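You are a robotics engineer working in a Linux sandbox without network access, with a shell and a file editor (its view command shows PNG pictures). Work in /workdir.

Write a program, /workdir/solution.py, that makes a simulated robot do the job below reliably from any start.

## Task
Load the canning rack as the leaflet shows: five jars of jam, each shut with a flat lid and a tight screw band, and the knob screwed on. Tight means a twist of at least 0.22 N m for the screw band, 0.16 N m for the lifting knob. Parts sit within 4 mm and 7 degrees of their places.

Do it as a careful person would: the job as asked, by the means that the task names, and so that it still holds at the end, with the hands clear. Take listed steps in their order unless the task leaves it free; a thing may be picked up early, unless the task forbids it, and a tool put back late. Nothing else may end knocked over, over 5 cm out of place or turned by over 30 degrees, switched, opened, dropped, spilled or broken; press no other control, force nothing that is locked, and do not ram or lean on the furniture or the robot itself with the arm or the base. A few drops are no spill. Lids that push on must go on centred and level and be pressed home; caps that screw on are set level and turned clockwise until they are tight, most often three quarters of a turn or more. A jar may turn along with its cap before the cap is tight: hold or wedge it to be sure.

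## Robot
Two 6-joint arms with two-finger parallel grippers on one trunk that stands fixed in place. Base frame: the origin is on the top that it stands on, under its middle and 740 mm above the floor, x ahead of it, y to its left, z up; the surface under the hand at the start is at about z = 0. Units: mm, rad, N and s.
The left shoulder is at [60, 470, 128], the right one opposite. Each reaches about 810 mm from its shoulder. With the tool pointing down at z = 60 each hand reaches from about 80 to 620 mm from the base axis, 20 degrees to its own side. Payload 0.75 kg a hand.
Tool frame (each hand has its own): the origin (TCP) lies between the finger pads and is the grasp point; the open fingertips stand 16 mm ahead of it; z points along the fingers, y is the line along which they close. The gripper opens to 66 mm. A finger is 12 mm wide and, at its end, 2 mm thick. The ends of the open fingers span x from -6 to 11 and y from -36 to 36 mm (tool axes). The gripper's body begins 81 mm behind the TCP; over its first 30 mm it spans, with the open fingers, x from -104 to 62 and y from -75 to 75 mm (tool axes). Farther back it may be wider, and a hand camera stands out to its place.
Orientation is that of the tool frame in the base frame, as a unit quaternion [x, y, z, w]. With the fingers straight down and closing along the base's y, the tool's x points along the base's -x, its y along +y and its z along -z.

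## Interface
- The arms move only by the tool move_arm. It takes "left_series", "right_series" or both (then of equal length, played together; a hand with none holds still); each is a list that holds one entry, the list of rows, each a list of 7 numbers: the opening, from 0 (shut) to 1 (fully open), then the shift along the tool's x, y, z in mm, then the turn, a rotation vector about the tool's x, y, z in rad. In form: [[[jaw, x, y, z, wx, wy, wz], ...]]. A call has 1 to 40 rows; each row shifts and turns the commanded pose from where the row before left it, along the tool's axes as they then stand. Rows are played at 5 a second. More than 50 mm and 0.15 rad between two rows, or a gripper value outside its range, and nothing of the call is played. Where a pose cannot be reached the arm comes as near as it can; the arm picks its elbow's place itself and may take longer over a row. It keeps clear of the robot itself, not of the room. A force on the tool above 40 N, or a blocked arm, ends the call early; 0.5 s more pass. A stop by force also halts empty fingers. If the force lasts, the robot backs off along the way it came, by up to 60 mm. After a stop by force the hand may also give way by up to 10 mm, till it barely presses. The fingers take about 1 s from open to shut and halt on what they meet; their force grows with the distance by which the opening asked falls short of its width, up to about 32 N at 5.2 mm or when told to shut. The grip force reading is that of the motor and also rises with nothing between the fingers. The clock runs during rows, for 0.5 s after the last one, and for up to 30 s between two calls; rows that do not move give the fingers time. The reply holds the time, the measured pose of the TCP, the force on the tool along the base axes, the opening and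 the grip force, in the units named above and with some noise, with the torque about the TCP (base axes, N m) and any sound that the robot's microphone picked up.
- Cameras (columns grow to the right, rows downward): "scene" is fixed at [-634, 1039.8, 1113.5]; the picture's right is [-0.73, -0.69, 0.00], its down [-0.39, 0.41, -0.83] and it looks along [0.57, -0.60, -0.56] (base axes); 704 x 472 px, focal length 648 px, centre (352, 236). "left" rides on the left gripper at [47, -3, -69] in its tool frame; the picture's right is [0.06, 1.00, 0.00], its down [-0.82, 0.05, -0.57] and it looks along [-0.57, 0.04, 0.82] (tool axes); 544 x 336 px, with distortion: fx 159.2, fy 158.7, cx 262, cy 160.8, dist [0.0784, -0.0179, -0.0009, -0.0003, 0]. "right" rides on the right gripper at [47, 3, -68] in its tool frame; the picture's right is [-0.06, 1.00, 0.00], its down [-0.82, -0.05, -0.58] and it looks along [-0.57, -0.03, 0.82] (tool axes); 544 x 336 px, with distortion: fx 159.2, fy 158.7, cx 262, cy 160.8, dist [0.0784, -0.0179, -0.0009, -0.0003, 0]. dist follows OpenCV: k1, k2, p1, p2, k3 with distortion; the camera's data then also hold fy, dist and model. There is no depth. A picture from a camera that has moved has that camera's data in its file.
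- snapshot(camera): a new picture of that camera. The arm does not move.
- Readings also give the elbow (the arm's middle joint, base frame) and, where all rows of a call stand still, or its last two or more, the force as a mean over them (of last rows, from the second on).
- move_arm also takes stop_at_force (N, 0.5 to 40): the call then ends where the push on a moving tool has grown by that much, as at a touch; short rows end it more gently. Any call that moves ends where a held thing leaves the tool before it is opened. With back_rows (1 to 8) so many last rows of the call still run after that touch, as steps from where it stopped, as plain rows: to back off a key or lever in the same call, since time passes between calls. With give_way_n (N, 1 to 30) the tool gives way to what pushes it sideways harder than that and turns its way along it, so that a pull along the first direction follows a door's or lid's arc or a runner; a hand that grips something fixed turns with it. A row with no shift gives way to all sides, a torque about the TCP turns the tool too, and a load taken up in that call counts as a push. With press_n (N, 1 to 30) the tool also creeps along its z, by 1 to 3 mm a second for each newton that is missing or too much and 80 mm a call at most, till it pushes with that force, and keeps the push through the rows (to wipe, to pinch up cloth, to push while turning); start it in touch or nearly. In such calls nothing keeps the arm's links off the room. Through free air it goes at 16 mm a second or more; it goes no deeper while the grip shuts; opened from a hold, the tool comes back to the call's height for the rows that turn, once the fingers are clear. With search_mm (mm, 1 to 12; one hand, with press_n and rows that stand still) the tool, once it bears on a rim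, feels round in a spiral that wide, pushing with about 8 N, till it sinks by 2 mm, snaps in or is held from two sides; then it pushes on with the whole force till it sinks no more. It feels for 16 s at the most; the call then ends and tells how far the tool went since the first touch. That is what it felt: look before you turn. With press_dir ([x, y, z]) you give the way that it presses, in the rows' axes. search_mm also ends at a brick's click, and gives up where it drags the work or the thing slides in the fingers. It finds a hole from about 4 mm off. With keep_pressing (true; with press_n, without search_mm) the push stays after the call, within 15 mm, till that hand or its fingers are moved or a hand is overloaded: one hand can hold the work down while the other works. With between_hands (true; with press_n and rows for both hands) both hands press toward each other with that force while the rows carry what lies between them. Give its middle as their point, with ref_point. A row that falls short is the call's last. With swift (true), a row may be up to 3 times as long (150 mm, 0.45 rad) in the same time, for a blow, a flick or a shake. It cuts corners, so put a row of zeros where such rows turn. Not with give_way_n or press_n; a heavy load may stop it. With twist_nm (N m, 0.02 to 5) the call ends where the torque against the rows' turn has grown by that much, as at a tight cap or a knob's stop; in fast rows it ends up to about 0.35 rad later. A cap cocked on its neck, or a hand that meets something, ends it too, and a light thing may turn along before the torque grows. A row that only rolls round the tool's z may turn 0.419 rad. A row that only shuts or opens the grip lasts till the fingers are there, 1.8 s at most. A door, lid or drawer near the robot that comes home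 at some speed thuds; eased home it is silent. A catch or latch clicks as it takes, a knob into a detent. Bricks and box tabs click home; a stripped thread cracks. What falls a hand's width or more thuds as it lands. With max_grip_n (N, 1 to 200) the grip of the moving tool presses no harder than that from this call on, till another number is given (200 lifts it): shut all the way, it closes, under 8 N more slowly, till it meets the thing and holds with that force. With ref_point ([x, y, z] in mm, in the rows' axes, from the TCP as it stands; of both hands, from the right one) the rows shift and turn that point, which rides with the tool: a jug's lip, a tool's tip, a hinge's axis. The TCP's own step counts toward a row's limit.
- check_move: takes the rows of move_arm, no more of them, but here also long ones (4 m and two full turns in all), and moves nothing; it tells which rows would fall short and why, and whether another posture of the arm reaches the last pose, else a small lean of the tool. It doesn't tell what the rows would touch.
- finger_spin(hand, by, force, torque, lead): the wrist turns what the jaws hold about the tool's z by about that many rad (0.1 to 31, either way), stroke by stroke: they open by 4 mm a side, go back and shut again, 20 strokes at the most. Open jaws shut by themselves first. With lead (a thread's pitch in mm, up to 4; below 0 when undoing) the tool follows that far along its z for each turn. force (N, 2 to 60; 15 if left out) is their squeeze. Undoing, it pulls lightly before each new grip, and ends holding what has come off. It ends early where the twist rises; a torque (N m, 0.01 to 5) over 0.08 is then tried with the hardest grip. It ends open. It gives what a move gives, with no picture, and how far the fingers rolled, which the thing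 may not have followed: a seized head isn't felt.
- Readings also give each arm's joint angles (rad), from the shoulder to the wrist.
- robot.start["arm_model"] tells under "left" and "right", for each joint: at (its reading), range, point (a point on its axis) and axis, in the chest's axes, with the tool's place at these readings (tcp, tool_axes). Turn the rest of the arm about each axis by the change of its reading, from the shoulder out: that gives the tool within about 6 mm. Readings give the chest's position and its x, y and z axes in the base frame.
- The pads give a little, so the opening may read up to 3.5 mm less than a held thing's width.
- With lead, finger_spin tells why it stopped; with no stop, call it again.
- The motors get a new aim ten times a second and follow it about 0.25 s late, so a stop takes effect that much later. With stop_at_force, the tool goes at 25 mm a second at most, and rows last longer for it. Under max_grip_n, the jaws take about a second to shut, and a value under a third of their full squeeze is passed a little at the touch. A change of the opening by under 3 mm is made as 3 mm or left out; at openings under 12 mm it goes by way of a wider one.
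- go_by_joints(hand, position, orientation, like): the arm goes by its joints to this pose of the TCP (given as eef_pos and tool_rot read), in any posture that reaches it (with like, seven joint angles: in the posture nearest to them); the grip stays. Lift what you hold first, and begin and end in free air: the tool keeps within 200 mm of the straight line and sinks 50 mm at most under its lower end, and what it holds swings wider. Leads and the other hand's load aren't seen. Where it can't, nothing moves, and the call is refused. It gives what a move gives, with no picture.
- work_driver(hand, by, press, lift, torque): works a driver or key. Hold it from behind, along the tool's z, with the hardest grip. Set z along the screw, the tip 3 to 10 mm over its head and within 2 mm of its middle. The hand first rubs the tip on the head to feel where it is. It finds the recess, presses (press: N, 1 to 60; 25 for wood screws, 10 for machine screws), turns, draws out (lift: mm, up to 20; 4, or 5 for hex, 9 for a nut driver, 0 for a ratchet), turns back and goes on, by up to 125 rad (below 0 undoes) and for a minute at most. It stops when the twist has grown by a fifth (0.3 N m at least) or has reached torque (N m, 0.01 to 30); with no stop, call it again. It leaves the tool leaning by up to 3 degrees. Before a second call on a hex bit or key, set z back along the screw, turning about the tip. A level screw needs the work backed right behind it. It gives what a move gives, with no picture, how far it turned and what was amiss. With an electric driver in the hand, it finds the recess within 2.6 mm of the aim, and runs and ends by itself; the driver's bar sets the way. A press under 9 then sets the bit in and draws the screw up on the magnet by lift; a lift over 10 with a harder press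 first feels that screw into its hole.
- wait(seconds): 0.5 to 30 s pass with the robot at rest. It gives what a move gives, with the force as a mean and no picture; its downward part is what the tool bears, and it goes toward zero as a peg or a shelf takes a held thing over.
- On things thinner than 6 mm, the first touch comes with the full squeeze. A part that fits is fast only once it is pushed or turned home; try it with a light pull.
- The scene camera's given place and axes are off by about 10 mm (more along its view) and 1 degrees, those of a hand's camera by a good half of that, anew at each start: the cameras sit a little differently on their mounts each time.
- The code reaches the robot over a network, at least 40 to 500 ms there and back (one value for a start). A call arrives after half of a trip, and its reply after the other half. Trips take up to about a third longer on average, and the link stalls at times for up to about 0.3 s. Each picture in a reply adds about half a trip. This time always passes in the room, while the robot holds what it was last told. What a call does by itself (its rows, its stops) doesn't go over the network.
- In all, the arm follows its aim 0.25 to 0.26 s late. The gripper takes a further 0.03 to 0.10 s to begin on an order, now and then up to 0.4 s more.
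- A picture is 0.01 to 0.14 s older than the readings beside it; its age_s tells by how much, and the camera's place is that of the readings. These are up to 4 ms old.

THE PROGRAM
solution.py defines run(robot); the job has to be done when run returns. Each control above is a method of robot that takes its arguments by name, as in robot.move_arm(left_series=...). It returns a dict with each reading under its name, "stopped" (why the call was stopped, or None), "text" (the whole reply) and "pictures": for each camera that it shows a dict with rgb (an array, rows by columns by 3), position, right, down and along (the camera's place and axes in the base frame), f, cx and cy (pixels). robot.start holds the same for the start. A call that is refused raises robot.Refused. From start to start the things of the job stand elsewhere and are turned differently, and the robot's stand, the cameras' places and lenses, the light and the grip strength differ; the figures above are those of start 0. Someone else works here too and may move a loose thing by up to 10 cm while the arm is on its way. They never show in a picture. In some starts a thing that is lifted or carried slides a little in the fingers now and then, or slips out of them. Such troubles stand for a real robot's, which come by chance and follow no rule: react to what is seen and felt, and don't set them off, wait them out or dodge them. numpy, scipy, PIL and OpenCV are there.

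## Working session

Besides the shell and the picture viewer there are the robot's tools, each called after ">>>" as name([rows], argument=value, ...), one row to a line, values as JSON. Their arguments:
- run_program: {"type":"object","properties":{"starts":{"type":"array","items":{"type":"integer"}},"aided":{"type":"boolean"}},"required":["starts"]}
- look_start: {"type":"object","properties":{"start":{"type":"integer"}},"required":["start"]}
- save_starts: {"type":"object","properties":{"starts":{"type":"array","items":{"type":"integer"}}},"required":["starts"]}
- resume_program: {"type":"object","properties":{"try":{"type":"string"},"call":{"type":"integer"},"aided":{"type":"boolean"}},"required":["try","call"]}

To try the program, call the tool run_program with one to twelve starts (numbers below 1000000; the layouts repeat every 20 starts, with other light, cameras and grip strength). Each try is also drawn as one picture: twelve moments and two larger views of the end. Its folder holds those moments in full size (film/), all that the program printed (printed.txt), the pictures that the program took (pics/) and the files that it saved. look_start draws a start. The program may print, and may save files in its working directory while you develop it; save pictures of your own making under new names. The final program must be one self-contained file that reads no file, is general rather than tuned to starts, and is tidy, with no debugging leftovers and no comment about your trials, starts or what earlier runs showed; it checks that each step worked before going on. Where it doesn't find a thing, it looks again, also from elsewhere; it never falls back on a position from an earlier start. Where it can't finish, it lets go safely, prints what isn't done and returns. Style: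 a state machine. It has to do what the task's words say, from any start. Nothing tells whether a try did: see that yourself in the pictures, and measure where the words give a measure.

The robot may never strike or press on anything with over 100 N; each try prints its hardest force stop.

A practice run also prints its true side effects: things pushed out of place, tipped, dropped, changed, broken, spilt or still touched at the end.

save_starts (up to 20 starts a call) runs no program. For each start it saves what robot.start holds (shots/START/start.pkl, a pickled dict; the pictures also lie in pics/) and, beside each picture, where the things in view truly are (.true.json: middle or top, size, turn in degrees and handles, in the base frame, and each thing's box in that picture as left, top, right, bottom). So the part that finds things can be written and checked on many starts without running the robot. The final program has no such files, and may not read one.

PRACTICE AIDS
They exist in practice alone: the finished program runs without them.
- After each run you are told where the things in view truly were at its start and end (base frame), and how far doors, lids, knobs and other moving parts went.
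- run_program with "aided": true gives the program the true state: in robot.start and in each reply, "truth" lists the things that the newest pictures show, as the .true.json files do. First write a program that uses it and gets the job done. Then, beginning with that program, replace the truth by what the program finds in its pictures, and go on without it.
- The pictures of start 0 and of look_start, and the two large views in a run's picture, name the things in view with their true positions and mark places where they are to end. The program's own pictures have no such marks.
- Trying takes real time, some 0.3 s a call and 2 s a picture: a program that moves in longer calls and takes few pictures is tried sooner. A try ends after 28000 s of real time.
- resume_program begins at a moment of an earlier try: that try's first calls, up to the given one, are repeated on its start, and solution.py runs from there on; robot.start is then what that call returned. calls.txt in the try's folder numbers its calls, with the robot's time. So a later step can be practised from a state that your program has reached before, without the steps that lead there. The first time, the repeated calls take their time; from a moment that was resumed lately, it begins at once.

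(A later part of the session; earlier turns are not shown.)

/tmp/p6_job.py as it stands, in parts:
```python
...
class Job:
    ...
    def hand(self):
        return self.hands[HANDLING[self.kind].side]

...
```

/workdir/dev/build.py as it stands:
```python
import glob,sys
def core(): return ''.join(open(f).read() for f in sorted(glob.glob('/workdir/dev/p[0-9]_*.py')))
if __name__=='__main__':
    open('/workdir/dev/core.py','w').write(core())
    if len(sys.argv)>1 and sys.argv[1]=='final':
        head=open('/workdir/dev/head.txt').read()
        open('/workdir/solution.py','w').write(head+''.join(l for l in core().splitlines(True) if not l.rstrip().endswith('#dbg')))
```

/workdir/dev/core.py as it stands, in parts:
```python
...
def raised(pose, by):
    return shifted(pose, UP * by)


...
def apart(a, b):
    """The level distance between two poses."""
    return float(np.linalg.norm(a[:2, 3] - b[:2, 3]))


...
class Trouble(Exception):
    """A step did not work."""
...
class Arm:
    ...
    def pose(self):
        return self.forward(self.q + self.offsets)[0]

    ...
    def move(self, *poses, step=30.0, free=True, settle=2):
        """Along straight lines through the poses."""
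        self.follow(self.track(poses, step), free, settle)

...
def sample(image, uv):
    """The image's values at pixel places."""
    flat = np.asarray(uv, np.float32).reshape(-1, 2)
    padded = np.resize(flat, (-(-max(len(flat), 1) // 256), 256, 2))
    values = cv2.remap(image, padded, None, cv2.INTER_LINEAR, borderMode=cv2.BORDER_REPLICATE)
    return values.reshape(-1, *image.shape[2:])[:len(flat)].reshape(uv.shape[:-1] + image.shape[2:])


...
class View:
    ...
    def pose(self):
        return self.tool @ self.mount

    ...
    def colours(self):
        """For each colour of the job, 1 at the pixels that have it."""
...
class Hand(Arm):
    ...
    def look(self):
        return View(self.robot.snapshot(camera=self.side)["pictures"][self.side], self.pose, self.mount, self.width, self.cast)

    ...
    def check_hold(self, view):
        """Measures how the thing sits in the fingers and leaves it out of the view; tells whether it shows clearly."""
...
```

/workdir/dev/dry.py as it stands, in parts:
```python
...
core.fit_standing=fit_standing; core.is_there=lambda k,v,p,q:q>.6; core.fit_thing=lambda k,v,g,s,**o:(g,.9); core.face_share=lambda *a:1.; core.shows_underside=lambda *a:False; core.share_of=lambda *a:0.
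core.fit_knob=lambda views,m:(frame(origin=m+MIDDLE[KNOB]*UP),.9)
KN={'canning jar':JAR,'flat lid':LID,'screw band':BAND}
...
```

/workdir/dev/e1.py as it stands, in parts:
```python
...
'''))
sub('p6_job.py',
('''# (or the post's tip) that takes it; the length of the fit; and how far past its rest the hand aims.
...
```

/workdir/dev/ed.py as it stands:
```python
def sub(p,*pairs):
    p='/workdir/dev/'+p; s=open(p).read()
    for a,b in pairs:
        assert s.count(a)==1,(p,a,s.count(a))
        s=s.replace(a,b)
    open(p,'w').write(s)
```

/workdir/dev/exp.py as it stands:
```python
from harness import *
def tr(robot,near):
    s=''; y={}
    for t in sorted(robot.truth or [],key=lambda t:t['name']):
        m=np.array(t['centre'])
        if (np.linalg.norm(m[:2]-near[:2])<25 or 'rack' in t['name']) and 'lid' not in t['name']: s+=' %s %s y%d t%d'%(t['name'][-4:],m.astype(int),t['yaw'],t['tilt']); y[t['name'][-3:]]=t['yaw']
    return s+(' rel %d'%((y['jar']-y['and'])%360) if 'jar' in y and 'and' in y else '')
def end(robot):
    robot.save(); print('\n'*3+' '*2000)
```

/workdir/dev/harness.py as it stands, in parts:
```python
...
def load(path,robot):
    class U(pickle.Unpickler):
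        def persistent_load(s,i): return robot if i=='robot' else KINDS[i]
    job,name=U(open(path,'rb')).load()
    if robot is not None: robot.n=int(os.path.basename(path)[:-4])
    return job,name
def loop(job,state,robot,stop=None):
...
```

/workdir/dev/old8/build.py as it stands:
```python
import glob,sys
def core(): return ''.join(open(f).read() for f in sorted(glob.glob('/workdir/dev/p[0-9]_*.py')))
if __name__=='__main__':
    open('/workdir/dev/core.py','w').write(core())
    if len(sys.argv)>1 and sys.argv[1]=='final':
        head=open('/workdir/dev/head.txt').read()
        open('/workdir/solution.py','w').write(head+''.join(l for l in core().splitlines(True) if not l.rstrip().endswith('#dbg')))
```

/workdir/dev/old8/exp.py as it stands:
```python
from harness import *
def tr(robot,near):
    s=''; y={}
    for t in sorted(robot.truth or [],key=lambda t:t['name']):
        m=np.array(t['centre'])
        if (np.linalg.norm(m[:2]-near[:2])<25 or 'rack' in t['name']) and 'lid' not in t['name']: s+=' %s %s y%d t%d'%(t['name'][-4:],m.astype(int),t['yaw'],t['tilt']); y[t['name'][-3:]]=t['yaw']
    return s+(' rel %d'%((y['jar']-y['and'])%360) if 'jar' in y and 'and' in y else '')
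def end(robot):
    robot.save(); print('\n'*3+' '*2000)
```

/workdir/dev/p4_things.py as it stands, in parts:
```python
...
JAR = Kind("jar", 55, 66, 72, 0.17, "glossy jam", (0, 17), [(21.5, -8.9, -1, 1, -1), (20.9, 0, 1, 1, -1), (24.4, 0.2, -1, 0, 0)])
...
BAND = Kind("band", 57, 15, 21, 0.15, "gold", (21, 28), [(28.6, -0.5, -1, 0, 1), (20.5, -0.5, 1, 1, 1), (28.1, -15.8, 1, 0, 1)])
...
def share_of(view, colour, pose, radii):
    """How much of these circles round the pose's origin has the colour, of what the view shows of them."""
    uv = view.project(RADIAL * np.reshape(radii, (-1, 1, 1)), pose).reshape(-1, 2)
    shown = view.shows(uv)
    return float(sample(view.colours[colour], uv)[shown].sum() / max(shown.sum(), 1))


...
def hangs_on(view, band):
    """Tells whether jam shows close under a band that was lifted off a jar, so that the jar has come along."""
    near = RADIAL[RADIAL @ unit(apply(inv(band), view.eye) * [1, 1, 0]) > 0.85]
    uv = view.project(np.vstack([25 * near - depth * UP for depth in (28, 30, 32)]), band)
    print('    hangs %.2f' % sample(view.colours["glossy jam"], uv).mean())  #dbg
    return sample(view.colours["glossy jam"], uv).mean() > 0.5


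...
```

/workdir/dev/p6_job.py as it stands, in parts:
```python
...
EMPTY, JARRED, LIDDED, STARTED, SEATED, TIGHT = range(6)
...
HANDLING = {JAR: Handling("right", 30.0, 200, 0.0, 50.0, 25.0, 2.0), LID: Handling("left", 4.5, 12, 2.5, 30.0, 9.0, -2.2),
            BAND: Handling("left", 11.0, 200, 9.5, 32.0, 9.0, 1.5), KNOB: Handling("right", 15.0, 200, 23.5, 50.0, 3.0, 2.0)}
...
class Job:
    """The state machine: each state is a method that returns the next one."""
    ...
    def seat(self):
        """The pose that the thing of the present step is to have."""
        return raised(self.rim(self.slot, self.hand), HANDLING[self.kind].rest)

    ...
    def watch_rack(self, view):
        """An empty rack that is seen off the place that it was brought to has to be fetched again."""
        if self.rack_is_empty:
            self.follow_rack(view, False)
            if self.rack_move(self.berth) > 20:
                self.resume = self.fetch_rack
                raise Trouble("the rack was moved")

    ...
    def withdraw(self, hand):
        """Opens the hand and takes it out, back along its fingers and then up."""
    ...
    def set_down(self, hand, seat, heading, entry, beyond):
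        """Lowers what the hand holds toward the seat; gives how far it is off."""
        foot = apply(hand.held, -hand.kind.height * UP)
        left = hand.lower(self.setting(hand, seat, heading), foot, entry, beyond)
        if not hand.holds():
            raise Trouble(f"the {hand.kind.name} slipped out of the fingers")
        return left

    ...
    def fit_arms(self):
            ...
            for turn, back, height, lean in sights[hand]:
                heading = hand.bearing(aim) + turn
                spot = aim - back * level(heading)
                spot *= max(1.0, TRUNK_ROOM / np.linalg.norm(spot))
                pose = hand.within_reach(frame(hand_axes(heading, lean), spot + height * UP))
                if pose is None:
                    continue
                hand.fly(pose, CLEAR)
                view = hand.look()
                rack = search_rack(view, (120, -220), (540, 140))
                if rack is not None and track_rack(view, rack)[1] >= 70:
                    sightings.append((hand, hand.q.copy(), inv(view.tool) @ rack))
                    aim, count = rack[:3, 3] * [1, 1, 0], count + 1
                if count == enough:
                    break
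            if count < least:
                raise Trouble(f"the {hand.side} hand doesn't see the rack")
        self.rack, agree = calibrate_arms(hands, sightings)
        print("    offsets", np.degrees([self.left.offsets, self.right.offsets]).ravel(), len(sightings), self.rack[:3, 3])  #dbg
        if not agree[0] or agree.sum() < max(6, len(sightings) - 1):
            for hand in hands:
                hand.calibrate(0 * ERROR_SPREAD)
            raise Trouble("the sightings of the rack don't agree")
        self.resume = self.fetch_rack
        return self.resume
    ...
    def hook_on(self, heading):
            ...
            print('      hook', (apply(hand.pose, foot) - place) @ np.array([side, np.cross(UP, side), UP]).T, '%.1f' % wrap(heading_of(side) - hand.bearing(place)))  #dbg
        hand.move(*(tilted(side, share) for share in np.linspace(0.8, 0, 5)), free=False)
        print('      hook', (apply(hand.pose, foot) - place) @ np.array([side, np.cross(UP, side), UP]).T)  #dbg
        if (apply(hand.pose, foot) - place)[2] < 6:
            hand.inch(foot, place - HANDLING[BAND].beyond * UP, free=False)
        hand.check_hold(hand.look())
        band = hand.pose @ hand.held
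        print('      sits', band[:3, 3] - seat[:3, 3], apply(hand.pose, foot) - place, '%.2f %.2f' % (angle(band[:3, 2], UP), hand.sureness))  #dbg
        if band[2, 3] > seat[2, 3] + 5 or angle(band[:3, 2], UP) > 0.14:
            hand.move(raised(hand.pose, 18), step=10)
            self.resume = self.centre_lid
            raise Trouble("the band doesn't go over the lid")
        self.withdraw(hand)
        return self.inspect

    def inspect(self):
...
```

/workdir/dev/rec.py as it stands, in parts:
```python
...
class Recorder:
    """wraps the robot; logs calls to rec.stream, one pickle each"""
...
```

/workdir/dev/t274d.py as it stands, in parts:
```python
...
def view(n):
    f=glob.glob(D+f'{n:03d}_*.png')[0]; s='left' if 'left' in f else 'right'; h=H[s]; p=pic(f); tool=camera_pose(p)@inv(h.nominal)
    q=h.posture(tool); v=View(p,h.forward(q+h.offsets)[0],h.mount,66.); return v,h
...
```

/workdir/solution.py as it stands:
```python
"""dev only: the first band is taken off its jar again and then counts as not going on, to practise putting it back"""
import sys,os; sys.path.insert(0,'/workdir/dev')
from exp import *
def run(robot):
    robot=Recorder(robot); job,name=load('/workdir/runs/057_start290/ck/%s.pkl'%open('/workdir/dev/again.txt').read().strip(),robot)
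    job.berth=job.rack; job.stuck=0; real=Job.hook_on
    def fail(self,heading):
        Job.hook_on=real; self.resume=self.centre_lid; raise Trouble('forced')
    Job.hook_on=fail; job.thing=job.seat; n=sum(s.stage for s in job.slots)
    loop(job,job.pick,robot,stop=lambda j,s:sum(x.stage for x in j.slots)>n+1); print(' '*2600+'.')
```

>>> resume_program(try="057_start290", call=378)

```text
start 290: the program ran to its end; ended at 698 s after 82 calls; force stops 0; side effects: none; picture: runs/063_start290/film.png
truly, at the start (base frame, mm): canning rack middle [394.0, -55.0, 50.0], turned -90.0 degrees; canning jar middle [274.0, -243.0, 41.0], turned 90.0 degrees; flat lid middle [286.0, 109.0, 19.0], turned 88.0 degrees; canning jar middle [360.0, -243.0, 41.0], turned 90.0 degrees; flat lid middle [370.0, 106.0, 19.0], turned 88.0 degrees; canning jar middle [446.0, -242.0, 41.0], turned 90.0 degrees; flat lid middle [454.0, 103.0, 19.0], turned 88.0 degrees; canning jar middle [242.0, -346.0, 41.0], turned 140.0 degrees; flat lid middle [289.0, 191.0, 19.0], turned 88.0 degrees; canning jar middle [397.0, -329.0, 41.0], turned -122.0 degrees; flat lid middle [373.0, 188.0, 19.0], turned 88.0 degrees; screw band middle [292.0, 273.0, 16.0], turned 88.0 degrees; screw band middle [413.0, 267.0, 16.0], turned 29.0 degrees; screw band middle [510.0, 212.0, 13.0], turned -56.0 degrees; screw band middle [280.0, 365.0, 16.0], turned -82.0 degrees; screw band middle [442.0, 392.0, 15.0], turned 14.0 degrees
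truly, at the end (base frame, mm): canning rack middle [212.0, -34.0, 50.0], turned -113.0 degrees; canning jar middle [258.0, 18.0, 39.0], turned 123.0 degrees; flat lid middle [204.0, -102.0, 72.0], turned 90.0 degrees; canning jar middle [178.0, 26.0, 39.0], turned -173.0 degrees; flat lid middle [275.0, -63.0, 72.0], turned 65.0 degrees; canning jar middle [275.0, -63.0, 39.0], turned 146.0 degrees; flat lid middle [178.0, 26.0, 72.0], turned 56.0 degrees; canning jar middle [204.0, -103.0, 39.0], turned 125.0 degrees; flat lid middle [144.0, -49.0, 72.0], turned 57.0 degrees; canning jar middle [144.0, -49.0, 39.0], turned -76.0 degrees; flat lid middle [259.0, 19.0, 72.0], turned 74.0 degrees; screw band middle [204.0, -103.0, 74.0], turned 72.0 degrees; screw band middle [412.0, 267.0, 16.0], turned 28.0 degrees; screw band middle [275.0, -63.0, 74.0], turned -81.0 degrees; screw band middle [280.0, 365.0, 16.0], turned -82.0 degrees; screw band middle [442.0, 392.0, 15.0], turned 14.0 degrees
                                                                                                                                                                                                                                                                                                                                                                                                                                                                                                                                                                                                                                                                                                                                                                                                                                                                                                                                                                                                                                                                                                                                                                                                                                                                                                                                                                                                                                       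                                                                                                                                                                                                                                                                                                                                                                                                                                                                                                                                                                                                                                                                                                                                                                                                                                                                                                                                                                                                                                                                                                                                                           .
```

```bash
cd /workdir && python3 - <<'E'
import sys; sys.path.insert(0,'dev')
from ed import sub
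sub('p4_things.py',
('''    """Tells whether jam shows close under a band that was lifted off a jar, so that the jar has come along."""
''','''    """Tells whether a lifted band has taken its jar along: the lid fills its hole, and jam shows close under it."""
'''),
('''    print('    hangs %.2f' % sample(view.colours["glossy jam"], uv).mean())  #dbg
    return sample(view.colours["glossy jam"], uv).mean() > 0.5
''','''    print('    hangs %.2f %.2f' % (sample(view.colours["glossy jam"], uv).mean(), share_of(view, "steel", raised(band, -3), [5, 10, 15])))  #dbg
    return sample(view.colours["glossy jam"], uv).mean() > 0.65 and share_of(view, "steel", raised(band, -3), [5, 10, 15]) > 0.5
'''))
sub('p6_job.py',
('''        view = hand.look()
        hand.check_hold(view)
        self.watch_rack(view)
        if kind is BAND and apart(self.thing, self.seat) < 20 and hangs_on(view, hand.pose @ hand.held):
            self.set_down(hand, self.thing, heading, HANDLING[JAR].entry, how.beyond)
            self.withdraw(hand)
            self.slot.stage = STARTED
            return self.plan
''','''        view = hand.look()
        if kind is BAND and apart(self.thing, self.seat) < 20 and hangs_on(view, hand.pose @ hand.held):
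            return self.set_back(self.thing, heading)
        hand.check_hold(view)
        self.watch_rack(view)
'''),
('''            hand.move(raised(hand.pose, 18), step=10)
            self.resume = self.centre_lid
            raise Trouble("the band doesn't go over the lid")
        self.withdraw(hand)
        return self.inspect
''','''            hand.move(raised(hand.pose, 25), step=10)
            if hangs_on(hand.look(), hand.pose @ hand.held):
                return self.set_back(band, heading)
            self.resume = self.centre_lid
            raise Trouble("the band doesn't go over the lid")
        self.withdraw(hand)
        return self.inspect

    def set_back(self, band, heading):
        """A band that takes its jar along is on its thread after all, and goes back down to this pose."""
        self.set_down(self.hand, band, heading, 15, HANDLING[BAND].beyond)
        self.withdraw(self.hand)
        self.slot.stage = STARTED
        return self.plan
'''))
E
python3 dev/build.py; cat > dev/again.py <<'E'
"""dev only: a seated band is taken off its jar again, and the next one counts as not going on though it is on"""
import sys,os; sys.path.insert(0,'/workdir/dev')
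from exp import *
import inspect as ins, textwrap, core
def run(robot):
    robot=Recorder(robot); job,name=load('/workdir/runs/057_start290/ck/378.pkl',robot)
    job.berth=job.rack; job.stuck=0
    src=textwrap.dedent(ins.getsource(Job.hook_on)).replace("if band[2, 3] > seat[2, 3] + 5 or","if FORCE.pop() or band[2, 3] > seat[2, 3] + 5 or")
    core.FORCE=[0]*9+[1,1,1]; ns={}; exec(src,vars(core),ns); Job.hook_on=ns['hook_on']
    job.thing=job.seat; n=sum(s.stage for s in job.slots)
    loop(job,job.pick,robot,stop=lambda j,s:s.__name__=='tighten'); print(' '*2600+'.')
E
cp dev/again.py solution.py
```

```text
(no output)
```

>>> resume_program(try="057_start290", call=378)

```text
start 290: the program ran to its end; ended at 1156 s after 366 calls; force stops 0; side effects: none; picture: runs/064_start290/film.png
truly, at the start (base frame, mm): canning rack middle [394.0, -55.0, 50.0], turned -90.0 degrees; canning jar middle [274.0, -243.0, 41.0], turned 90.0 degrees; flat lid middle [286.0, 109.0, 19.0], turned 88.0 degrees; canning jar middle [360.0, -243.0, 41.0], turned 90.0 degrees; flat lid middle [370.0, 106.0, 19.0], turned 88.0 degrees; canning jar middle [446.0, -242.0, 41.0], turned 90.0 degrees; flat lid middle [454.0, 103.0, 19.0], turned 88.0 degrees; canning jar middle [242.0, -346.0, 41.0], turned 140.0 degrees; flat lid middle [289.0, 191.0, 19.0], turned 88.0 degrees; canning jar middle [397.0, -329.0, 41.0], turned -122.0 degrees; flat lid middle [373.0, 188.0, 19.0], turned 88.0 degrees; screw band middle [292.0, 273.0, 16.0], turned 88.0 degrees; screw band middle [413.0, 267.0, 16.0], turned 29.0 degrees; screw band middle [510.0, 212.0, 13.0], turned -56.0 degrees; screw band middle [280.0, 365.0, 16.0], turned -82.0 degrees; screw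 band middle [442.0, 392.0, 15.0], turned 14.0 degrees
truly, at the end (base frame, mm): canning rack middle [211.0, -35.0, 50.0], turned -114.0 degrees; canning jar middle [256.0, 15.0, 39.0], turned -6.0 degrees; flat lid middle [203.0, -104.0, 72.0], turned -37.0 degrees; canning jar middle [176.0, 23.0, 39.0], turned 65.0 degrees; flat lid middle [273.0, -63.0, 72.0], turned -65.0 degrees; canning jar middle [273.0, -64.0, 39.0], turned 15.0 degrees; flat lid middle [176.0, 23.0, 72.0], turned -66.0 degrees; canning jar middle [203.0, -104.0, 39.0], turned -4.0 degrees; flat lid middle [143.0, -50.0, 72.0], turned -74.0 degrees; canning jar middle [142.0, -50.0, 39.0], turned 153.0 degrees; flat lid middle [256.0, 15.0, 72.0], turned -48.0 degrees; screw band middle [203.0, -104.0, 69.0], turned -148.0 degrees; screw band middle [273.0, -64.0, 69.0], turned 78.0 degrees; screw band middle [142.0, -50.0, 69.0], turned 42.0 degrees; screw band middle [176.0, 23.0, 69.0], turned 42.0 degrees; screw band middle [256.0, 15.0, 69.0], turned 114.0 degrees
                                                                                                                                                                                                                                                                                                                                                                                                                                                                                                                                                                                                                                                                                                                                                                                                                                                                                                                                                                                                                                                                                                                                                                                                                                                                                                                                                                                 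                                                                                                                                                                                                                                                                                                                                                                                                                                                                                                                                                                                                                                                                                                                                                                                                                                                                                                                                                                                                                                                                                                                                                                                                                 .
```

```bash
cd /workdir && grep "^\[\|hangs\|sits\|^[a-z]" runs/064_start290/printed.txt | cut -c1-110 | grep -v "plan\|find" | head -50
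```

```text
[378] pick band 4 t=568
    hangs 1.00 0.84
[397] pick band 0 t=594
[408] place band 0 t=607
      sits [-0.61  0.34  0.31] [-0.76  0.64  0.31] 0.02 0.98
    hangs 1.00 0.97
[430] pick band 3 t=644
[441] place band 3 t=657
      sits [ 1.63 -0.06  0.29] [ 1.67 -0.17 -0.18] 0.01 0.80
    hangs 1.00 0.91
[468] pick band 1 t=700
[479] place band 1 t=713
      sits [-0.45 -1.99  1.06] [-0.59 -1.92  1.06] 0.01 0.87
    hangs 0.00 0.44
place: the band doesn't go over the lid
[493] recover band 1 t=735
[506] centre_lid band 1 t=757
[543] inspect lid 1 t=812
[547] centre_lid lid 1 t=821
[570] inspect lid 1 t=854
[577] pick band 1 t=869
[586] place band 1 t=881
      sits [ 0.25 -2.43  0.59] [ 0.19 -2.41  0.59] 0.00 1.00
[600] inspect band 1 t=906
[605] pick band 2 t=914
pick: the band isn't where it was seen
[607] recover band 2 t=916
[613] pick band 2 t=922
[622] place band 2 t=933
      sits [ 0.66 -1.66 -0.12] [ 0.68 -1.6  -0.12] 0.00 0.97
[633] inspect band 2 t=953
[634] run_down band 4 t=953
[656] run_down band 0 t=996
[678] run_down band 3 t=1035
[699] run_down band 1 t=1074
[723] run_down band 2 t=1117
[744] tighten band 4 t=1156
[744] end [4, 4, 4, 4, 4] 0
```

```bash
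cd /workdir && python3 dev/build.py final && python3 /tmp/unused.py; sed -i 's/^core.fit_knob=/core.hangs_on=lambda *a:False\n&/' dev/dry.py; python3 dev/dry.py 0 40 | tail -2; rm -rf __pycache__; cp solution.py dev/final_065.py; grep -c dbg solution.py
```

```text
unused def run
max line 154
40 of 40 58 s
0
```

>>> run_program(starts=[320,321,322,323,324,325,326,327,328,329,330,331])

```text
start 320: the program ran to its end; ended at 1567 s after 834 calls; force stops 0; side effects: none; picture: runs/065_start320/film.png
truly, at the start (base frame, mm): canning rack middle [404.0, -63.0, 50.0], turned -89.0 degrees; canning jar middle [288.0, -244.0, 41.0], turned 36.0 degrees; flat lid middle [291.0, 107.0, 19.0], turned 90.0 degrees; canning jar middle [383.0, -258.0, 41.0], turned 93.0 degrees; flat lid middle [375.0, 107.0, 19.0], turned 90.0 degrees; canning jar middle [492.0, -277.0, 41.0], turned -81.0 degrees; flat lid middle [459.0, 107.0, 19.0], turned 90.0 degrees; canning jar middle [302.0, -349.0, 41.0], turned 93.0 degrees; flat lid middle [291.0, 189.0, 19.0], turned 90.0 degrees; canning jar middle [388.0, -344.0, 41.0], turned 93.0 degrees; flat lid middle [375.0, 189.0, 19.0], turned 90.0 degrees; screw band middle [326.0, 266.0, 16.0], turned 90.0 degrees; screw band middle [510.0, 205.0, 13.0], turned 21.0 degrees; screw band middle [451.0, 306.0, 16.0], turned -166.0 degrees; screw band middle [461.0, 402.0, 13.0], turned -116.0 degrees; screw band middle [304.0, 370.0, 16.0], turned -16.0 degrees
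truly, at the end (base frame, mm): canning rack middle [212.0, -40.0, 50.0], turned -115.0 degrees; canning jar middle [261.0, 10.0, 39.0], turned -65.0 degrees; flat lid middle [204.0, -109.0, 72.0], turned -89.0 degrees; canning jar middle [179.0, 19.0, 39.0], turned 31.0 degrees; flat lid middle [275.0, -70.0, 72.0], turned -62.0 degrees; canning jar middle [204.0, -108.0, 39.0], turned -160.0 degrees; flat lid middle [179.0, 19.0, 72.0], turned -72.0 degrees; canning jar middle [275.0, -69.0, 39.0], turned 42.0 degrees; flat lid middle [260.0, 10.0, 72.0], turned -73.0 degrees; canning jar middle [145.0, -52.0, 39.0], turned 9.0 degrees; flat lid middle [144.0, -52.0, 72.0], turned -65.0 degrees; screw band middle [275.0, -69.0, 69.0], turned -172.0 degrees; screw band middle [145.0, -52.0, 69.0], turned 111.0 degrees; screw band middle [261.0, 10.0, 69.0], turned -57.0 degrees; screw band middle [179.0, 19.0, 69.0], turned -51.0 degrees; screw band middle [204.0, -108.0, 69.0], turned 90.0 degrees
pick: the left fingers shut to 0 mm on a thing of 57 mm
Done: five jars are shut tight in the rack, and the knob is screwed on.

start 321: the program ran to its end; ended at 1284 s after 787 calls; force stops 0; side effects: none; picture: runs/065_start321/film.png
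truly, at the start (base frame, mm): canning rack middle [343.0, -54.0, 50.0], turned -94.0 degrees; canning jar middle [219.0, -229.0, 41.0], turned 155.0 degrees; flat lid middle [228.0, 123.0, 19.0], turned 87.0 degrees; canning jar middle [322.0, -238.0, 41.0], turned 88.0 degrees; flat lid middle [312.0, 118.0, 19.0], turned 87.0 degrees; canning jar middle [440.0, -255.0, 41.0], turned 109.0 degrees; flat lid middle [395.0, 113.0, 19.0], turned 87.0 degrees; canning jar middle [233.0, -320.0, 41.0], turned 88.0 degrees; flat lid middle [233.0, 205.0, 19.0], turned 87.0 degrees; canning jar middle [322.0, -345.0, 41.0], turned -18.0 degrees; flat lid middle [316.0, 200.0, 19.0], turned 87.0 degrees; screw band middle [237.0, 286.0, 16.0], turned 87.0 degrees; screw band middle [314.0, 291.0, 16.0], turned 86.0 degrees; screw band middle [414.0, 212.0, 16.0], turned -145.0 degrees; screw band middle [231.0, 390.0, 16.0], turned 62.0 degrees; screw band middle [418.0, 355.0, 16.0], turned 3.0 degrees
truly, at the end (base frame, mm): canning rack middle [204.0, -52.0, 50.0], turned -118.0 degrees; canning jar middle [253.0, -6.0, 39.0], turned 60.0 degrees; flat lid middle [192.0, -119.0, 72.0], turned -41.0 degrees; canning jar middle [174.0, 8.0, 39.0], turned 54.0 degrees; flat lid middle [266.0, -85.0, 72.0], turned -62.0 degrees; canning jar middle [134.0, -61.0, 39.0], turned -23.0 degrees; flat lid middle [134.0, -61.0, 72.0], turned -82.0 degrees; canning jar middle [266.0, -85.0, 39.0], turned 32.0 degrees; flat lid middle [174.0, 9.0, 72.0], turned -50.0 degrees; canning jar middle [193.0, -120.0, 39.0], turned -97.0 degrees; flat lid middle [254.0, -6.0, 72.0], turned -61.0 degrees; screw band middle [193.0, -120.0, 69.0], turned -123.0 degrees; screw band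 middle [266.0, -85.0, 69.0], turned -176.0 degrees; screw band middle [174.0, 8.0, 69.0], turned -30.0 degrees; screw band middle [253.0, -6.0, 69.0], turned 149.0 degrees; screw band middle [134.0, -61.0, 69.0], turned 120.0 degrees
pick: the band isn't where it was seen
Done: five jars are shut tight in the rack, and the knob is screwed on.

start 322: the program ran to its end; ended at 1297 s after 770 calls; force stops 0; side effects: none; picture: runs/065_start322/film.png
truly, at the start (base frame, mm): canning rack middle [361.0, -67.0, 50.0], turned -87.0 degrees; canning jar middle [254.0, -260.0, 41.0], turned 153.0 degrees; flat lid middle [301.0, 101.0, 19.0], turned 93.0 degrees; canning jar middle [367.0, -250.0, 41.0], turned 95.0 degrees; flat lid middle [385.0, 105.0, 19.0], turned 93.0 degrees; canning jar middle [484.0, -291.0, 41.0], turned 39.0 degrees; flat lid middle [469.0, 109.0, 19.0], turned 93.0 degrees; canning jar middle [290.0, -344.0, 41.0], turned 95.0 degrees; flat lid middle [297.0, 183.0, 19.0], turned 93.0 degrees; canning jar middle [400.0, -388.0, 39.0], turned 57.0 degrees; flat lid middle [381.0, 187.0, 19.0], turned 93.0 degrees; screw band middle [293.0, 265.0, 16.0], turned 93.0 degrees; screw band middle [377.0, 269.0, 16.0], turned 93.0 degrees; screw band middle [493.0, 255.0, 16.0], turned -99.0 degrees; screw band middle [289.0, 347.0, 16.0], turned 93.0 degrees; screw band middle [373.0, 351.0, 16.0], turned 93.0 degrees
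truly, at the end (base frame, mm): canning rack middle [197.0, -44.0, 50.0], turned -117.0 degrees; canning jar middle [247.0, 5.0, 39.0], turned 29.0 degrees; flat lid middle [129.0, -56.0, 72.0], turned -41.0 degrees; canning jar middle [166.0, 16.0, 39.0], turned 37.0 degrees; flat lid middle [247.0, 5.0, 72.0], turned -65.0 degrees; canning jar middle [129.0, -56.0, 39.0], turned -52.0 degrees; flat lid middle [166.0, 17.0, 72.0], turned -65.0 degrees; canning jar middle [259.0, -74.0, 39.0], turned 42.0 degrees; flat lid middle [187.0, -112.0, 72.0], turned -66.0 degrees; canning jar middle [187.0, -111.0, 39.0], turned -6.0 degrees; flat lid middle [259.0, -74.0, 72.0], turned -69.0 degrees; screw band middle [187.0, -111.0, 69.0], turned -155.0 degrees; screw band middle [259.0, -74.0, 69.0], turned -160.0 degrees; screw band middle [247.0, 5.0, 69.0], turned 5.0 degrees; screw band middle [129.0, -56.0, 69.0], turned 159.0 degrees; screw band middle [166.0, 16.0, 69.0], turned -157.0 degrees
Done: five jars are shut tight in the rack, and the knob is screwed on.

start 323: the program ran to its end; ended at 1674 s after 930 calls; force stops 0; side effects: none; picture: runs/065_start323/film.png
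truly, at the start (base frame, mm): canning rack middle [371.0, -35.0, 50.0], turned -93.0 degrees; canning jar middle [286.0, -203.0, 41.0], turned 88.0 degrees; flat lid middle [297.0, 153.0, 19.0], turned 87.0 degrees; canning jar middle [372.0, -206.0, 41.0], turned 88.0 degrees; flat lid middle [381.0, 149.0, 19.0], turned 87.0 degrees; canning jar middle [458.0, -209.0, 41.0], turned 88.0 degrees; flat lid middle [465.0, 145.0, 19.0], turned 87.0 degrees; canning jar middle [260.0, -317.0, 41.0], turned 20.0 degrees; flat lid middle [301.0, 235.0, 19.0], turned 87.0 degrees; canning jar middle [381.0, -333.0, 41.0], turned 56.0 degrees; flat lid middle [385.0, 231.0, 19.0], turned 87.0 degrees; screw band middle [306.0, 317.0, 16.0], turned 87.0 degrees; screw band middle [389.0, 313.0, 16.0], turned 87.0 degrees; screw band middle [510.0, 274.0, 16.0], turned -118.0 degrees; screw band middle [310.0, 399.0, 16.0], turned 87.0 degrees; screw band middle [396.0, 438.0, 14.0], turned 66.0 degrees
truly, at the end (base frame, mm): canning rack middle [212.0, -47.0, 50.0], turned -121.0 degrees; canning jar middle [263.0, 0.0, 39.0], turned 3.0 degrees; flat lid middle [263.0, -1.0, 72.0], turned -63.0 degrees; canning jar middle [184.0, 16.0, 39.0], turned 43.0 degrees; flat lid middle [185.0, 16.0, 72.0], turned -70.0 degrees; canning jar middle [145.0, -52.0, 39.0], turned -47.0 degrees; flat lid middle [145.0, -52.0, 72.0], turned -68.0 degrees; canning jar middle [272.0, -82.0, 39.0], turned -43.0 degrees; flat lid middle [196.0, -113.0, 72.0], turned -57.0 degrees; canning jar middle [196.0, -113.0, 39.0], turned -24.0 degrees; flat lid middle [272.0, -82.0, 72.0], turned -77.0 degrees; screw band middle [145.0, -52.0, 69.0], turned 168.0 degrees; screw band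 middle [196.0, -113.0, 69.0], turned 165.0 degrees; screw band middle [184.0, 16.0, 69.0], turned -10.0 degrees; screw band middle [272.0, -82.0, 69.0], turned 130.0 degrees; screw band middle [263.0, 0.0, 69.0], turned 147.0 degrees
pick: the rack was moved
place: the band doesn't go over the lid
centre_lid: the right arm stopped on its way: stopped in row 4 (right hand): the held thing left the tool; the commanded pose is now the measured one
Done: five jars are shut tight in the rack, and the knob is screwed on.

start 324: the program ran to its end; ended at 1804 s after 864 calls; force stops 0; side effects: none; picture: runs/065_start324/film.png
truly, at the start (base frame, mm): canning rack middle [338.0, -25.0, 50.0], turned -84.0 degrees; canning jar middle [186.0, -191.0, 39.0], turned 78.0 degrees; flat lid middle [240.0, 156.0, 19.0], turned 92.0 degrees; canning jar middle [323.0, -209.0, 41.0], turned 86.0 degrees; flat lid middle [324.0, 159.0, 19.0], turned 92.0 degrees; canning jar middle [409.0, -215.0, 41.0], turned 86.0 degrees; flat lid middle [408.0, 162.0, 19.0], turned 92.0 degrees; canning jar middle [258.0, -348.0, 38.0], turned 12.0 degrees; flat lid middle [237.0, 237.0, 19.0], turned 92.0 degrees; canning jar middle [355.0, -313.0, 41.0], turned 136.0 degrees; flat lid middle [321.0, 241.0, 19.0], turned 92.0 degrees; screw band middle [234.0, 319.0, 16.0], turned 92.0 degrees; screw band middle [318.0, 323.0, 16.0], turned 92.0 degrees; screw band middle [406.0, 282.0, 16.0], turned 123.0 degrees; screw band middle [225.0, 447.0, 14.0], turned -83.0 degrees; screw band middle [319.0, 451.0, 14.0], turned -28.0 degrees
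truly, at the end (base frame, mm): canning rack middle [201.0, -30.0, 50.0], turned -117.0 degrees; canning jar middle [251.0, 19.0, 39.0], turned -52.0 degrees; flat lid middle [265.0, -60.0, 72.0], turned -42.0 degrees; canning jar middle [170.0, 32.0, 39.0], turned 45.0 degrees; flat lid middle [132.0, -41.0, 72.0], turned -79.0 degrees; canning jar middle [265.0, -60.0, 39.0], turned 8.0 degrees; flat lid middle [250.0, 19.0, 72.0], turned -59.0 degrees; canning jar middle [192.0, -98.0, 39.0], turned -69.0 degrees; flat lid middle [170.0, 32.0, 72.0], turned -54.0 degrees; canning jar middle [132.0, -41.0, 39.0], turned 8.0 degrees; flat lid middle [193.0, -97.0, 72.0], turned -100.0 degrees; screw band middle [192.0, -98.0, 69.0], turned -111.0 degrees; screw band middle [265.0, -60.0, 69.0], turned 143.0 degrees; screw band middle [132.0, -41.0, 69.0], turned -138.0 degrees; screw band middle [170.0, 32.0, 69.0], turned -8.0 degrees; screw band middle [251.0, 19.0, 69.0], turned 43.0 degrees
place: the band doesn't go over the lid
recover: the left arm stopped on its way: it fell short
recover: the left hand meets something above [229. 445.   4.]
pick: the band isn't where it was seen
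Done: five jars are shut tight in the rack, and the knob is screwed on.

start 325: the program ran to its end; ended at 1291 s after 763 calls; force stops 0; side effects: none; picture: runs/065_start325/film.png
truly, at the start (base frame, mm): canning rack middle [366.0, -64.0, 50.0], turned -92.0 degrees; canning jar middle [255.0, -227.0, 41.0], turned 40.0 degrees; flat lid middle [291.0, 107.0, 19.0], turned 90.0 degrees; canning jar middle [365.0, -247.0, 41.0], turned 93.0 degrees; flat lid middle [375.0, 107.0, 19.0], turned 90.0 degrees; canning jar middle [477.0, -254.0, 41.0], turned 134.0 degrees; flat lid middle [459.0, 107.0, 19.0], turned 90.0 degrees; canning jar middle [229.0, -376.0, 37.0], turned -144.0 degrees; flat lid middle [291.0, 189.0, 19.0], turned 90.0 degrees; canning jar middle [357.0, -361.0, 41.0], turned -107.0 degrees; flat lid middle [375.0, 189.0, 19.0], turned 90.0 degrees; screw band middle [275.0, 284.0, 16.0], turned -150.0 degrees; screw band middle [375.0, 271.0, 16.0], turned 90.0 degrees; screw band middle [473.0, 205.0, 16.0], turned 57.0 degrees; screw band middle [513.0, 314.0, 13.0], turned 52.0 degrees; screw band middle [380.0, 384.0, 16.0], turned -97.0 degrees
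truly, at the end (base frame, mm): canning rack middle [207.0, -49.0, 50.0], turned -114.0 degrees; canning jar middle [255.0, 3.0, 39.0], turned -72.0 degrees; flat lid middle [139.0, -61.0, 72.0], turned -53.0 degrees; canning jar middle [175.0, 11.0, 39.0], turned 35.0 degrees; flat lid middle [255.0, 3.0, 72.0], turned -44.0 degrees; canning jar middle [200.0, -117.0, 39.0], turned 55.0 degrees; flat lid middle [175.0, 11.0, 72.0], turned -64.0 degrees; canning jar middle [270.0, -76.0, 39.0], turned 32.0 degrees; flat lid middle [200.0, -117.0, 72.0], turned -56.0 degrees; canning jar middle [139.0, -61.0, 39.0], turned 155.0 degrees; flat lid middle [270.0, -76.0, 72.0], turned -69.0 degrees; screw band middle [200.0, -117.0, 69.0], turned -54.0 degrees; screw band middle [270.0, -76.0, 69.0], turned -174.0 degrees; screw band middle [139.0, -61.0, 69.0], turned 167.0 degrees; screw band middle [175.0, 11.0, 69.0], turned 130.0 degrees; screw band middle [255.0, 3.0, 69.0], turned 22.0 degrees
Done: five jars are shut tight in the rack, and the knob is screwed on.

start 326: the program ran to its end; ended at 1470 s after 816 calls; force stops 0; side effects: none; picture: runs/065_start326/film.png
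truly, at the start (base frame, mm): canning rack middle [375.0, -65.0, 50.0], turned -90.0 degrees; canning jar middle [292.0, -241.0, 41.0], turned 78.0 degrees; flat lid middle [286.0, 103.0, 19.0], turned 91.0 degrees; canning jar middle [376.0, -259.0, 41.0], turned 78.0 degrees; flat lid middle [370.0, 104.0, 19.0], turned 91.0 degrees; canning jar middle [460.0, -276.0, 41.0], turned 78.0 degrees; flat lid middle [454.0, 105.0, 19.0], turned 91.0 degrees; canning jar middle [274.0, -325.0, 41.0], turned 78.0 degrees; flat lid middle [286.0, 185.0, 19.0], turned 91.0 degrees; canning jar middle [359.0, -343.0, 41.0], turned 78.0 degrees; flat lid middle [370.0, 186.0, 19.0], turned 91.0 degrees; screw band middle [285.0, 267.0, 16.0], turned 91.0 degrees; screw band middle [459.0, 180.0, 16.0], turned 157.0 degrees; screw band middle [443.0, 263.0, 16.0], turned 11.0 degrees; screw band middle [312.0, 339.0, 16.0], turned 4.0 degrees; screw band middle [396.0, 364.0, 16.0], turned -24.0 degrees
truly, at the end (base frame, mm): canning rack middle [209.0, -47.0, 50.0], turned -117.0 degrees; canning jar middle [258.0, 1.0, 39.0], turned -11.0 degrees; flat lid middle [140.0, -58.0, 72.0], turned -55.0 degrees; canning jar middle [177.0, 14.0, 39.0], turned 44.0 degrees; flat lid middle [271.0, -77.0, 72.0], turned -66.0 degrees; canning jar middle [198.0, -115.0, 39.0], turned 0.0 degrees; flat lid middle [258.0, 1.0, 72.0], turned -115.0 degrees; canning jar middle [271.0, -78.0, 39.0], turned 16.0 degrees; flat lid middle [177.0, 14.0, 72.0], turned -69.0 degrees; canning jar middle [140.0, -58.0, 39.0], turned -47.0 degrees; flat lid middle [198.0, -115.0, 72.0], turned -99.0 degrees; screw band middle [198.0, -115.0, 69.0], turned -145.0 degrees; screw band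 middle [140.0, -58.0, 69.0], turned -117.0 degrees; screw band middle [271.0, -78.0, 69.0], turned 58.0 degrees; screw band middle [258.0, 1.0, 69.0], turned 85.0 degrees; screw band middle [177.0, 14.0, 69.0], turned 97.0 degrees
Done: five jars are shut tight in the rack, and the knob is screwed on.

start 327: the program ran to its end; ended at 1176 s after 603 calls; force stops 0; side effects: none; picture: runs/065_start327/film.png
truly, at the start (base frame, mm): canning rack middle [325.0, -65.0, 50.0], turned -90.0 degrees; canning jar middle [233.0, -224.0, 41.0], turned 124.0 degrees; flat lid middle [238.0, 107.0, 19.0], turned 88.0 degrees; canning jar middle [335.0, -242.0, 41.0], turned 92.0 degrees; flat lid middle [322.0, 104.0, 19.0], turned 88.0 degrees; canning jar middle [446.0, -219.0, 41.0], turned 176.0 degrees; flat lid middle [406.0, 100.0, 19.0], turned 88.0 degrees; canning jar middle [199.0, -365.0, 38.0], turned -142.0 degrees; flat lid middle [242.0, 189.0, 19.0], turned 88.0 degrees; canning jar middle [384.0, -366.0, 41.0], turned 69.0 degrees; flat lid middle [326.0, 186.0, 19.0], turned 88.0 degrees; screw band middle [245.0, 271.0, 16.0], turned 88.0 degrees; screw band middle [329.0, 268.0, 16.0], turned 88.0 degrees; screw band middle [413.0, 279.0, 16.0], turned -151.0 degrees; screw band middle [218.0, 394.0, 12.0], turned -47.0 degrees; screw band middle [337.0, 390.0, 15.0], turned 128.0 degrees
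truly, at the end (base frame, mm): canning rack middle [212.0, -41.0, 50.0], turned -113.0 degrees; canning jar middle [258.0, 9.0, 39.0], turned 128.0 degrees; flat lid middle [278.0, -67.0, 72.0], turned 83.0 degrees; canning jar middle [177.0, 19.0, 39.0], turned -173.0 degrees; flat lid middle [145.0, -57.0, 72.0], turned 71.0 degrees; canning jar middle [277.0, -68.0, 39.0], turned -132.0 degrees; flat lid middle [277.0, 40.0, 24.0], turned 125.0 degrees; canning jar middle [145.0, -57.0, 39.0], turned 34.0 degrees; flat lid middle [258.0, 9.0, 72.0], turned 66.0 degrees; canning jar middle [208.0, -110.0, 39.0], turned 131.0 degrees; flat lid middle [207.0, -110.0, 72.0], turned 82.0 degrees; screw band middle [245.0, 271.0, 16.0], turned 88.0 degrees; screw band middle [329.0, 268.0, 16.0], turned 88.0 degrees; screw band middle [413.0, 279.0, 16.0], turned -151.0 degrees; screw band middle [218.0, 394.0, 12.0], turned -47.0 degrees; screw band middle [337.0, 390.0, 15.0], turned 128.0 degrees
centre_lid: the right arm stopped on its way: stopped in row 4 (right hand): the held thing left the tool; the commanded pose is now the measured one
inspect: the lid doesn't show in its place
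find: no loose lid is to be seen within reach
find: no loose lid is to be seen within reach
find: no loose lid is to be seen within reach
find: no loose lid is to be seen within reach
find: no loose lid is to be seen within reach
Not done: 1 of the 5 lids aren't on.
Not done: 5 of the 5 bands aren't on.
Not done: 5 of the 5 bands aren't tight.
Not done: the knob isn't screwed tight.

start 328: the program ran to its end; ended at 1760 s after 815 calls; force stops 0; side effects: none; picture: runs/065_start328/film.png
truly, at the start (base frame, mm): canning rack middle [356.0, -71.0, 50.0], turned -86.0 degrees; canning jar middle [261.0, -253.0, 41.0], turned 7.0 degrees; flat lid middle [291.0, 107.0, 19.0], turned 90.0 degrees; canning jar middle [383.0, -268.0, 41.0], turned 85.0 degrees; flat lid middle [375.0, 107.0, 19.0], turned 90.0 degrees; canning jar middle [473.0, -258.0, 41.0], turned -25.0 degrees; flat lid middle [459.0, 107.0, 19.0], turned 90.0 degrees; canning jar middle [246.0, -397.0, 39.0], turned 164.0 degrees; flat lid middle [291.0, 189.0, 19.0], turned 90.0 degrees; canning jar middle [375.0, -353.0, 41.0], turned 85.0 degrees; flat lid middle [375.0, 189.0, 19.0], turned 90.0 degrees; screw band middle [291.0, 271.0, 16.0], turned 90.0 degrees; screw band middle [394.0, 285.0, 16.0], turned 60.0 degrees; screw band middle [508.0, 291.0, 14.0], turned -131.0 degrees; screw band middle [303.0, 397.0, 14.0], turned -7.0 degrees; screw band middle [400.0, 399.0, 14.0], turned -83.0 degrees
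truly, at the end (base frame, mm): canning rack middle [201.0, -51.0, 50.0], turned -121.0 degrees; canning jar middle [253.0, -7.0, 39.0], turned -109.0 degrees; flat lid middle [253.0, -8.0, 72.0], turned -10.0 degrees; canning jar middle [175.0, 13.0, 39.0], turned -50.0 degrees; flat lid middle [133.0, -56.0, 72.0], turned -84.0 degrees; canning jar middle [262.0, -86.0, 39.0], turned -104.0 degrees; flat lid middle [175.0, 13.0, 72.0], turned -78.0 degrees; canning jar middle [187.0, -117.0, 39.0], turned -5.0 degrees; flat lid middle [187.0, -118.0, 72.0], turned -76.0 degrees; canning jar middle [133.0, -56.0, 39.0], turned -10.0 degrees; flat lid middle [262.0, -86.0, 72.0], turned -85.0 degrees; screw band middle [187.0, -117.0, 69.0], turned 153.0 degrees; screw band middle [262.0, -86.0, 69.0], turned 106.0 degrees; screw band middle [133.0, -56.0, 69.0], turned -40.0 degrees; screw band middle [175.0, 13.0, 69.0], turned 87.0 degrees; screw band middle [253.0, -7.0, 69.0], turned 1.0 degrees
Done: five jars are shut tight in the rack, and the knob is screwed on.

start 329: the program ran to its end; ended at 1292 s after 752 calls; force stops 0; side effects: none; picture: runs/065_start329/film.png
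truly, at the start (base frame, mm): canning rack middle [369.0, -68.0, 50.0], turned -95.0 degrees; canning jar middle [295.0, -250.0, 41.0], turned 90.0 degrees; flat lid middle [286.0, 101.0, 19.0], turned 89.0 degrees; canning jar middle [381.0, -250.0, 41.0], turned 90.0 degrees; flat lid middle [370.0, 99.0, 19.0], turned 89.0 degrees; canning jar middle [471.0, -278.0, 41.0], turned 61.0 degrees; flat lid middle [454.0, 98.0, 19.0], turned 89.0 degrees; canning jar middle [295.0, -336.0, 41.0], turned 90.0 degrees; flat lid middle [288.0, 183.0, 19.0], turned 89.0 degrees; canning jar middle [378.0, -369.0, 41.0], turned 32.0 degrees; flat lid middle [372.0, 181.0, 19.0], turned 89.0 degrees; screw band middle [289.0, 292.0, 16.0], turned 167.0 degrees; screw band middle [374.0, 263.0, 16.0], turned 89.0 degrees; screw band middle [482.0, 281.0, 16.0], turned -173.0 degrees; screw band middle [237.0, 399.0, 12.0], turned -10.0 degrees; screw band middle [482.0, 369.0, 14.0], turned -48.0 degrees
truly, at the end (base frame, mm): canning rack middle [205.0, -46.0, 50.0], turned -120.0 degrees; canning jar middle [257.0, -1.0, 39.0], turned -21.0 degrees; flat lid middle [191.0, -113.0, 72.0], turned -40.0 degrees; canning jar middle [178.0, 18.0, 39.0], turned 22.0 degrees; flat lid middle [266.0, -80.0, 72.0], turned -73.0 degrees; canning jar middle [136.0, -53.0, 39.0], turned -68.0 degrees; flat lid middle [178.0, 18.0, 72.0], turned -75.0 degrees; canning jar middle [266.0, -80.0, 39.0], turned 47.0 degrees; flat lid middle [257.0, 0.0, 72.0], turned -77.0 degrees; canning jar middle [192.0, -113.0, 39.0], turned -38.0 degrees; flat lid middle [136.0, -53.0, 72.0], turned -86.0 degrees; screw band middle [192.0, -113.0, 69.0], turned -75.0 degrees; screw band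 middle [266.0, -80.0, 69.0], turned 175.0 degrees; screw band middle [136.0, -53.0, 69.0], turned -77.0 degrees; screw band middle [178.0, 18.0, 69.0], turned 79.0 degrees; screw band middle [257.0, -1.0, 69.0], turned 43.0 degrees
Done: five jars are shut tight in the rack, and the knob is screwed on.

start 330: the program ran to its end; ended at 1445 s after 788 calls; force stops 0; side effects: none; picture: runs/065_start330/film.png
truly, at the start (base frame, mm): canning rack middle [394.0, -55.0, 50.0], turned -90.0 degrees; canning jar middle [274.0, -243.0, 41.0], turned 90.0 degrees; flat lid middle [286.0, 110.0, 19.0], turned 88.0 degrees; canning jar middle [360.0, -243.0, 41.0], turned 90.0 degrees; flat lid middle [370.0, 106.0, 19.0], turned 88.0 degrees; canning jar middle [446.0, -242.0, 41.0], turned 90.0 degrees; flat lid middle [454.0, 103.0, 19.0], turned 88.0 degrees; canning jar middle [242.0, -345.0, 41.0], turned 140.0 degrees; flat lid middle [289.0, 192.0, 19.0], turned 88.0 degrees; canning jar middle [397.0, -329.0, 41.0], turned -122.0 degrees; flat lid middle [373.0, 188.0, 19.0], turned 88.0 degrees; screw band middle [292.0, 273.0, 16.0], turned 88.0 degrees; screw band middle [413.0, 267.0, 16.0], turned 29.0 degrees; screw band middle [509.0, 212.0, 13.0], turned -56.0 degrees; screw band middle [280.0, 365.0, 16.0], turned -82.0 degrees; screw band middle [442.0, 392.0, 15.0], turned 14.0 degrees
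truly, at the end (base frame, mm): canning rack middle [208.0, -54.0, 50.0], turned -124.0 degrees; canning jar middle [262.0, -13.0, 39.0], turned -21.0 degrees; canning jar middle [184.0, 11.0, 39.0], turned 85.0 degrees; flat lid middle [137.0, -57.0, 72.0], turned -84.0 degrees; canning jar middle [267.0, -93.0, 39.0], turned 9.0 degrees; flat lid middle [262.0, -13.0, 72.0], turned -98.0 degrees; canning jar middle [138.0, -57.0, 39.0], turned 19.0 degrees; flat lid middle [191.0, -121.0, 72.0], turned -64.0 degrees; canning jar middle [191.0, -121.0, 39.0], turned 150.0 degrees; flat lid middle [267.0, -92.0, 72.0], turned -77.0 degrees; screw band middle [191.0, -121.0, 69.0], turned -169.0 degrees; screw band middle [267.0, -93.0, 69.0], turned 69.0 degrees; screw band middle [138.0, -57.0, 69.0], turned 32.0 degrees; screw band middle [262.0, -13.0, 69.0], turned 5.0 degrees; jar board middle [361.0, -285.0, 4.0], turned -90.0 degrees; lid board middle [374.0, 229.0, 8.0], turned -92.0 degrees
examine_knob: the knob isn't where it was seen
Done: five jars are shut tight in the rack, and the knob is screwed on.

start 331: the program ran to its end; ended at 1474 s after 816 calls; force stops 0; side effects: none; picture: runs/065_start331/film.png
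truly, at the start (base frame, mm): canning rack middle [256.0, -8.0, 50.0], turned -176.0 degrees; canning jar middle [224.0, -229.0, 41.0], turned 98.0 degrees; flat lid middle [241.0, 157.0, 19.0], turned 90.0 degrees; canning jar middle [309.0, -216.0, 41.0], turned 98.0 degrees; flat lid middle [325.0, 157.0, 19.0], turned 90.0 degrees; canning jar middle [415.0, -242.0, 41.0], turned 44.0 degrees; flat lid middle [409.0, 157.0, 19.0], turned 90.0 degrees; canning jar middle [203.0, -331.0, 41.0], turned 158.0 degrees; flat lid middle [241.0, 239.0, 19.0], turned 90.0 degrees; canning jar middle [333.0, -353.0, 39.0], turned -73.0 degrees; flat lid middle [325.0, 239.0, 19.0], turned 90.0 degrees; screw band middle [241.0, 321.0, 16.0], turned 90.0 degrees; screw band middle [325.0, 321.0, 16.0], turned 90.0 degrees; screw band middle [429.0, 357.0, 16.0], turned -105.0 degrees; screw band middle [241.0, 403.0, 16.0], turned 90.0 degrees; screw band middle [325.0, 403.0, 16.0], turned 90.0 degrees
truly, at the end (base frame, mm): canning rack middle [213.0, -43.0, 50.0], turned 172.0 degrees; canning jar middle [262.0, 6.0, 39.0], turned -15.0 degrees; flat lid middle [146.0, -55.0, 72.0], turned -67.0 degrees; canning jar middle [182.0, 18.0, 39.0], turned 57.0 degrees; flat lid middle [276.0, -73.0, 72.0], turned -52.0 degrees; canning jar middle [277.0, -73.0, 39.0], turned -28.0 degrees; flat lid middle [262.0, 6.0, 72.0], turned -68.0 degrees; canning jar middle [146.0, -55.0, 39.0], turned 24.0 degrees; flat lid middle [182.0, 17.0, 72.0], turned -57.0 degrees; canning jar middle [205.0, -111.0, 39.0], turned -113.0 degrees; flat lid middle [205.0, -110.0, 72.0], turned -54.0 degrees; screw band middle [205.0, -111.0, 69.0], turned -111.0 degrees; screw band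 middle [277.0, -73.0, 69.0], turned -157.0 degrees; screw band middle [262.0, 6.0, 69.0], turned 6.0 degrees; screw band middle [146.0, -55.0, 69.0], turned 157.0 degrees; screw band middle [182.0, 18.0, 69.0], turned 172.0 degrees
pick: the jar isn't where it was seen
Done: five jars are shut tight in the rack, and the knob is screwed on.
```

```bash
cd /workdir && cmp solution.py dev/final_065.py && echo "solution = final_065"; ls runs/065_start330/film runs/065_start327/pics | grep png | awk -F_ '($1>180 && $1<400) || $2 ~ /s.png/' | tr '\n' ' '
```

```text
solution = final_065
189_right.png 191_right.png 194_right.png 201_right.png 204_right.png 216_right.png 220_left.png 224_left.png 229_left.png 233_left.png 237_left.png 241_left.png 243_left.png 245_left.png 251_left.png 254_left.png 264_left.png 266_left.png 269_left.png 278_left.png 280_left.png 287_left.png 289_left.png 291_left.png 297_left.png 300_left.png 306_left.png 308_left.png 310_left.png 320_left.png 322_left.png 328_left.png 337_left.png 346_left.png 356_left.png 366_left.png 370_right.png 00_0s.png 01_49s.png 02_91s.png 03_149s.png 04_216s.png 05_341s.png 06_475s.png 07_689s.png 08_815s.png 09_1004s.png 10_1176s.png 11_1445s.png 
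```

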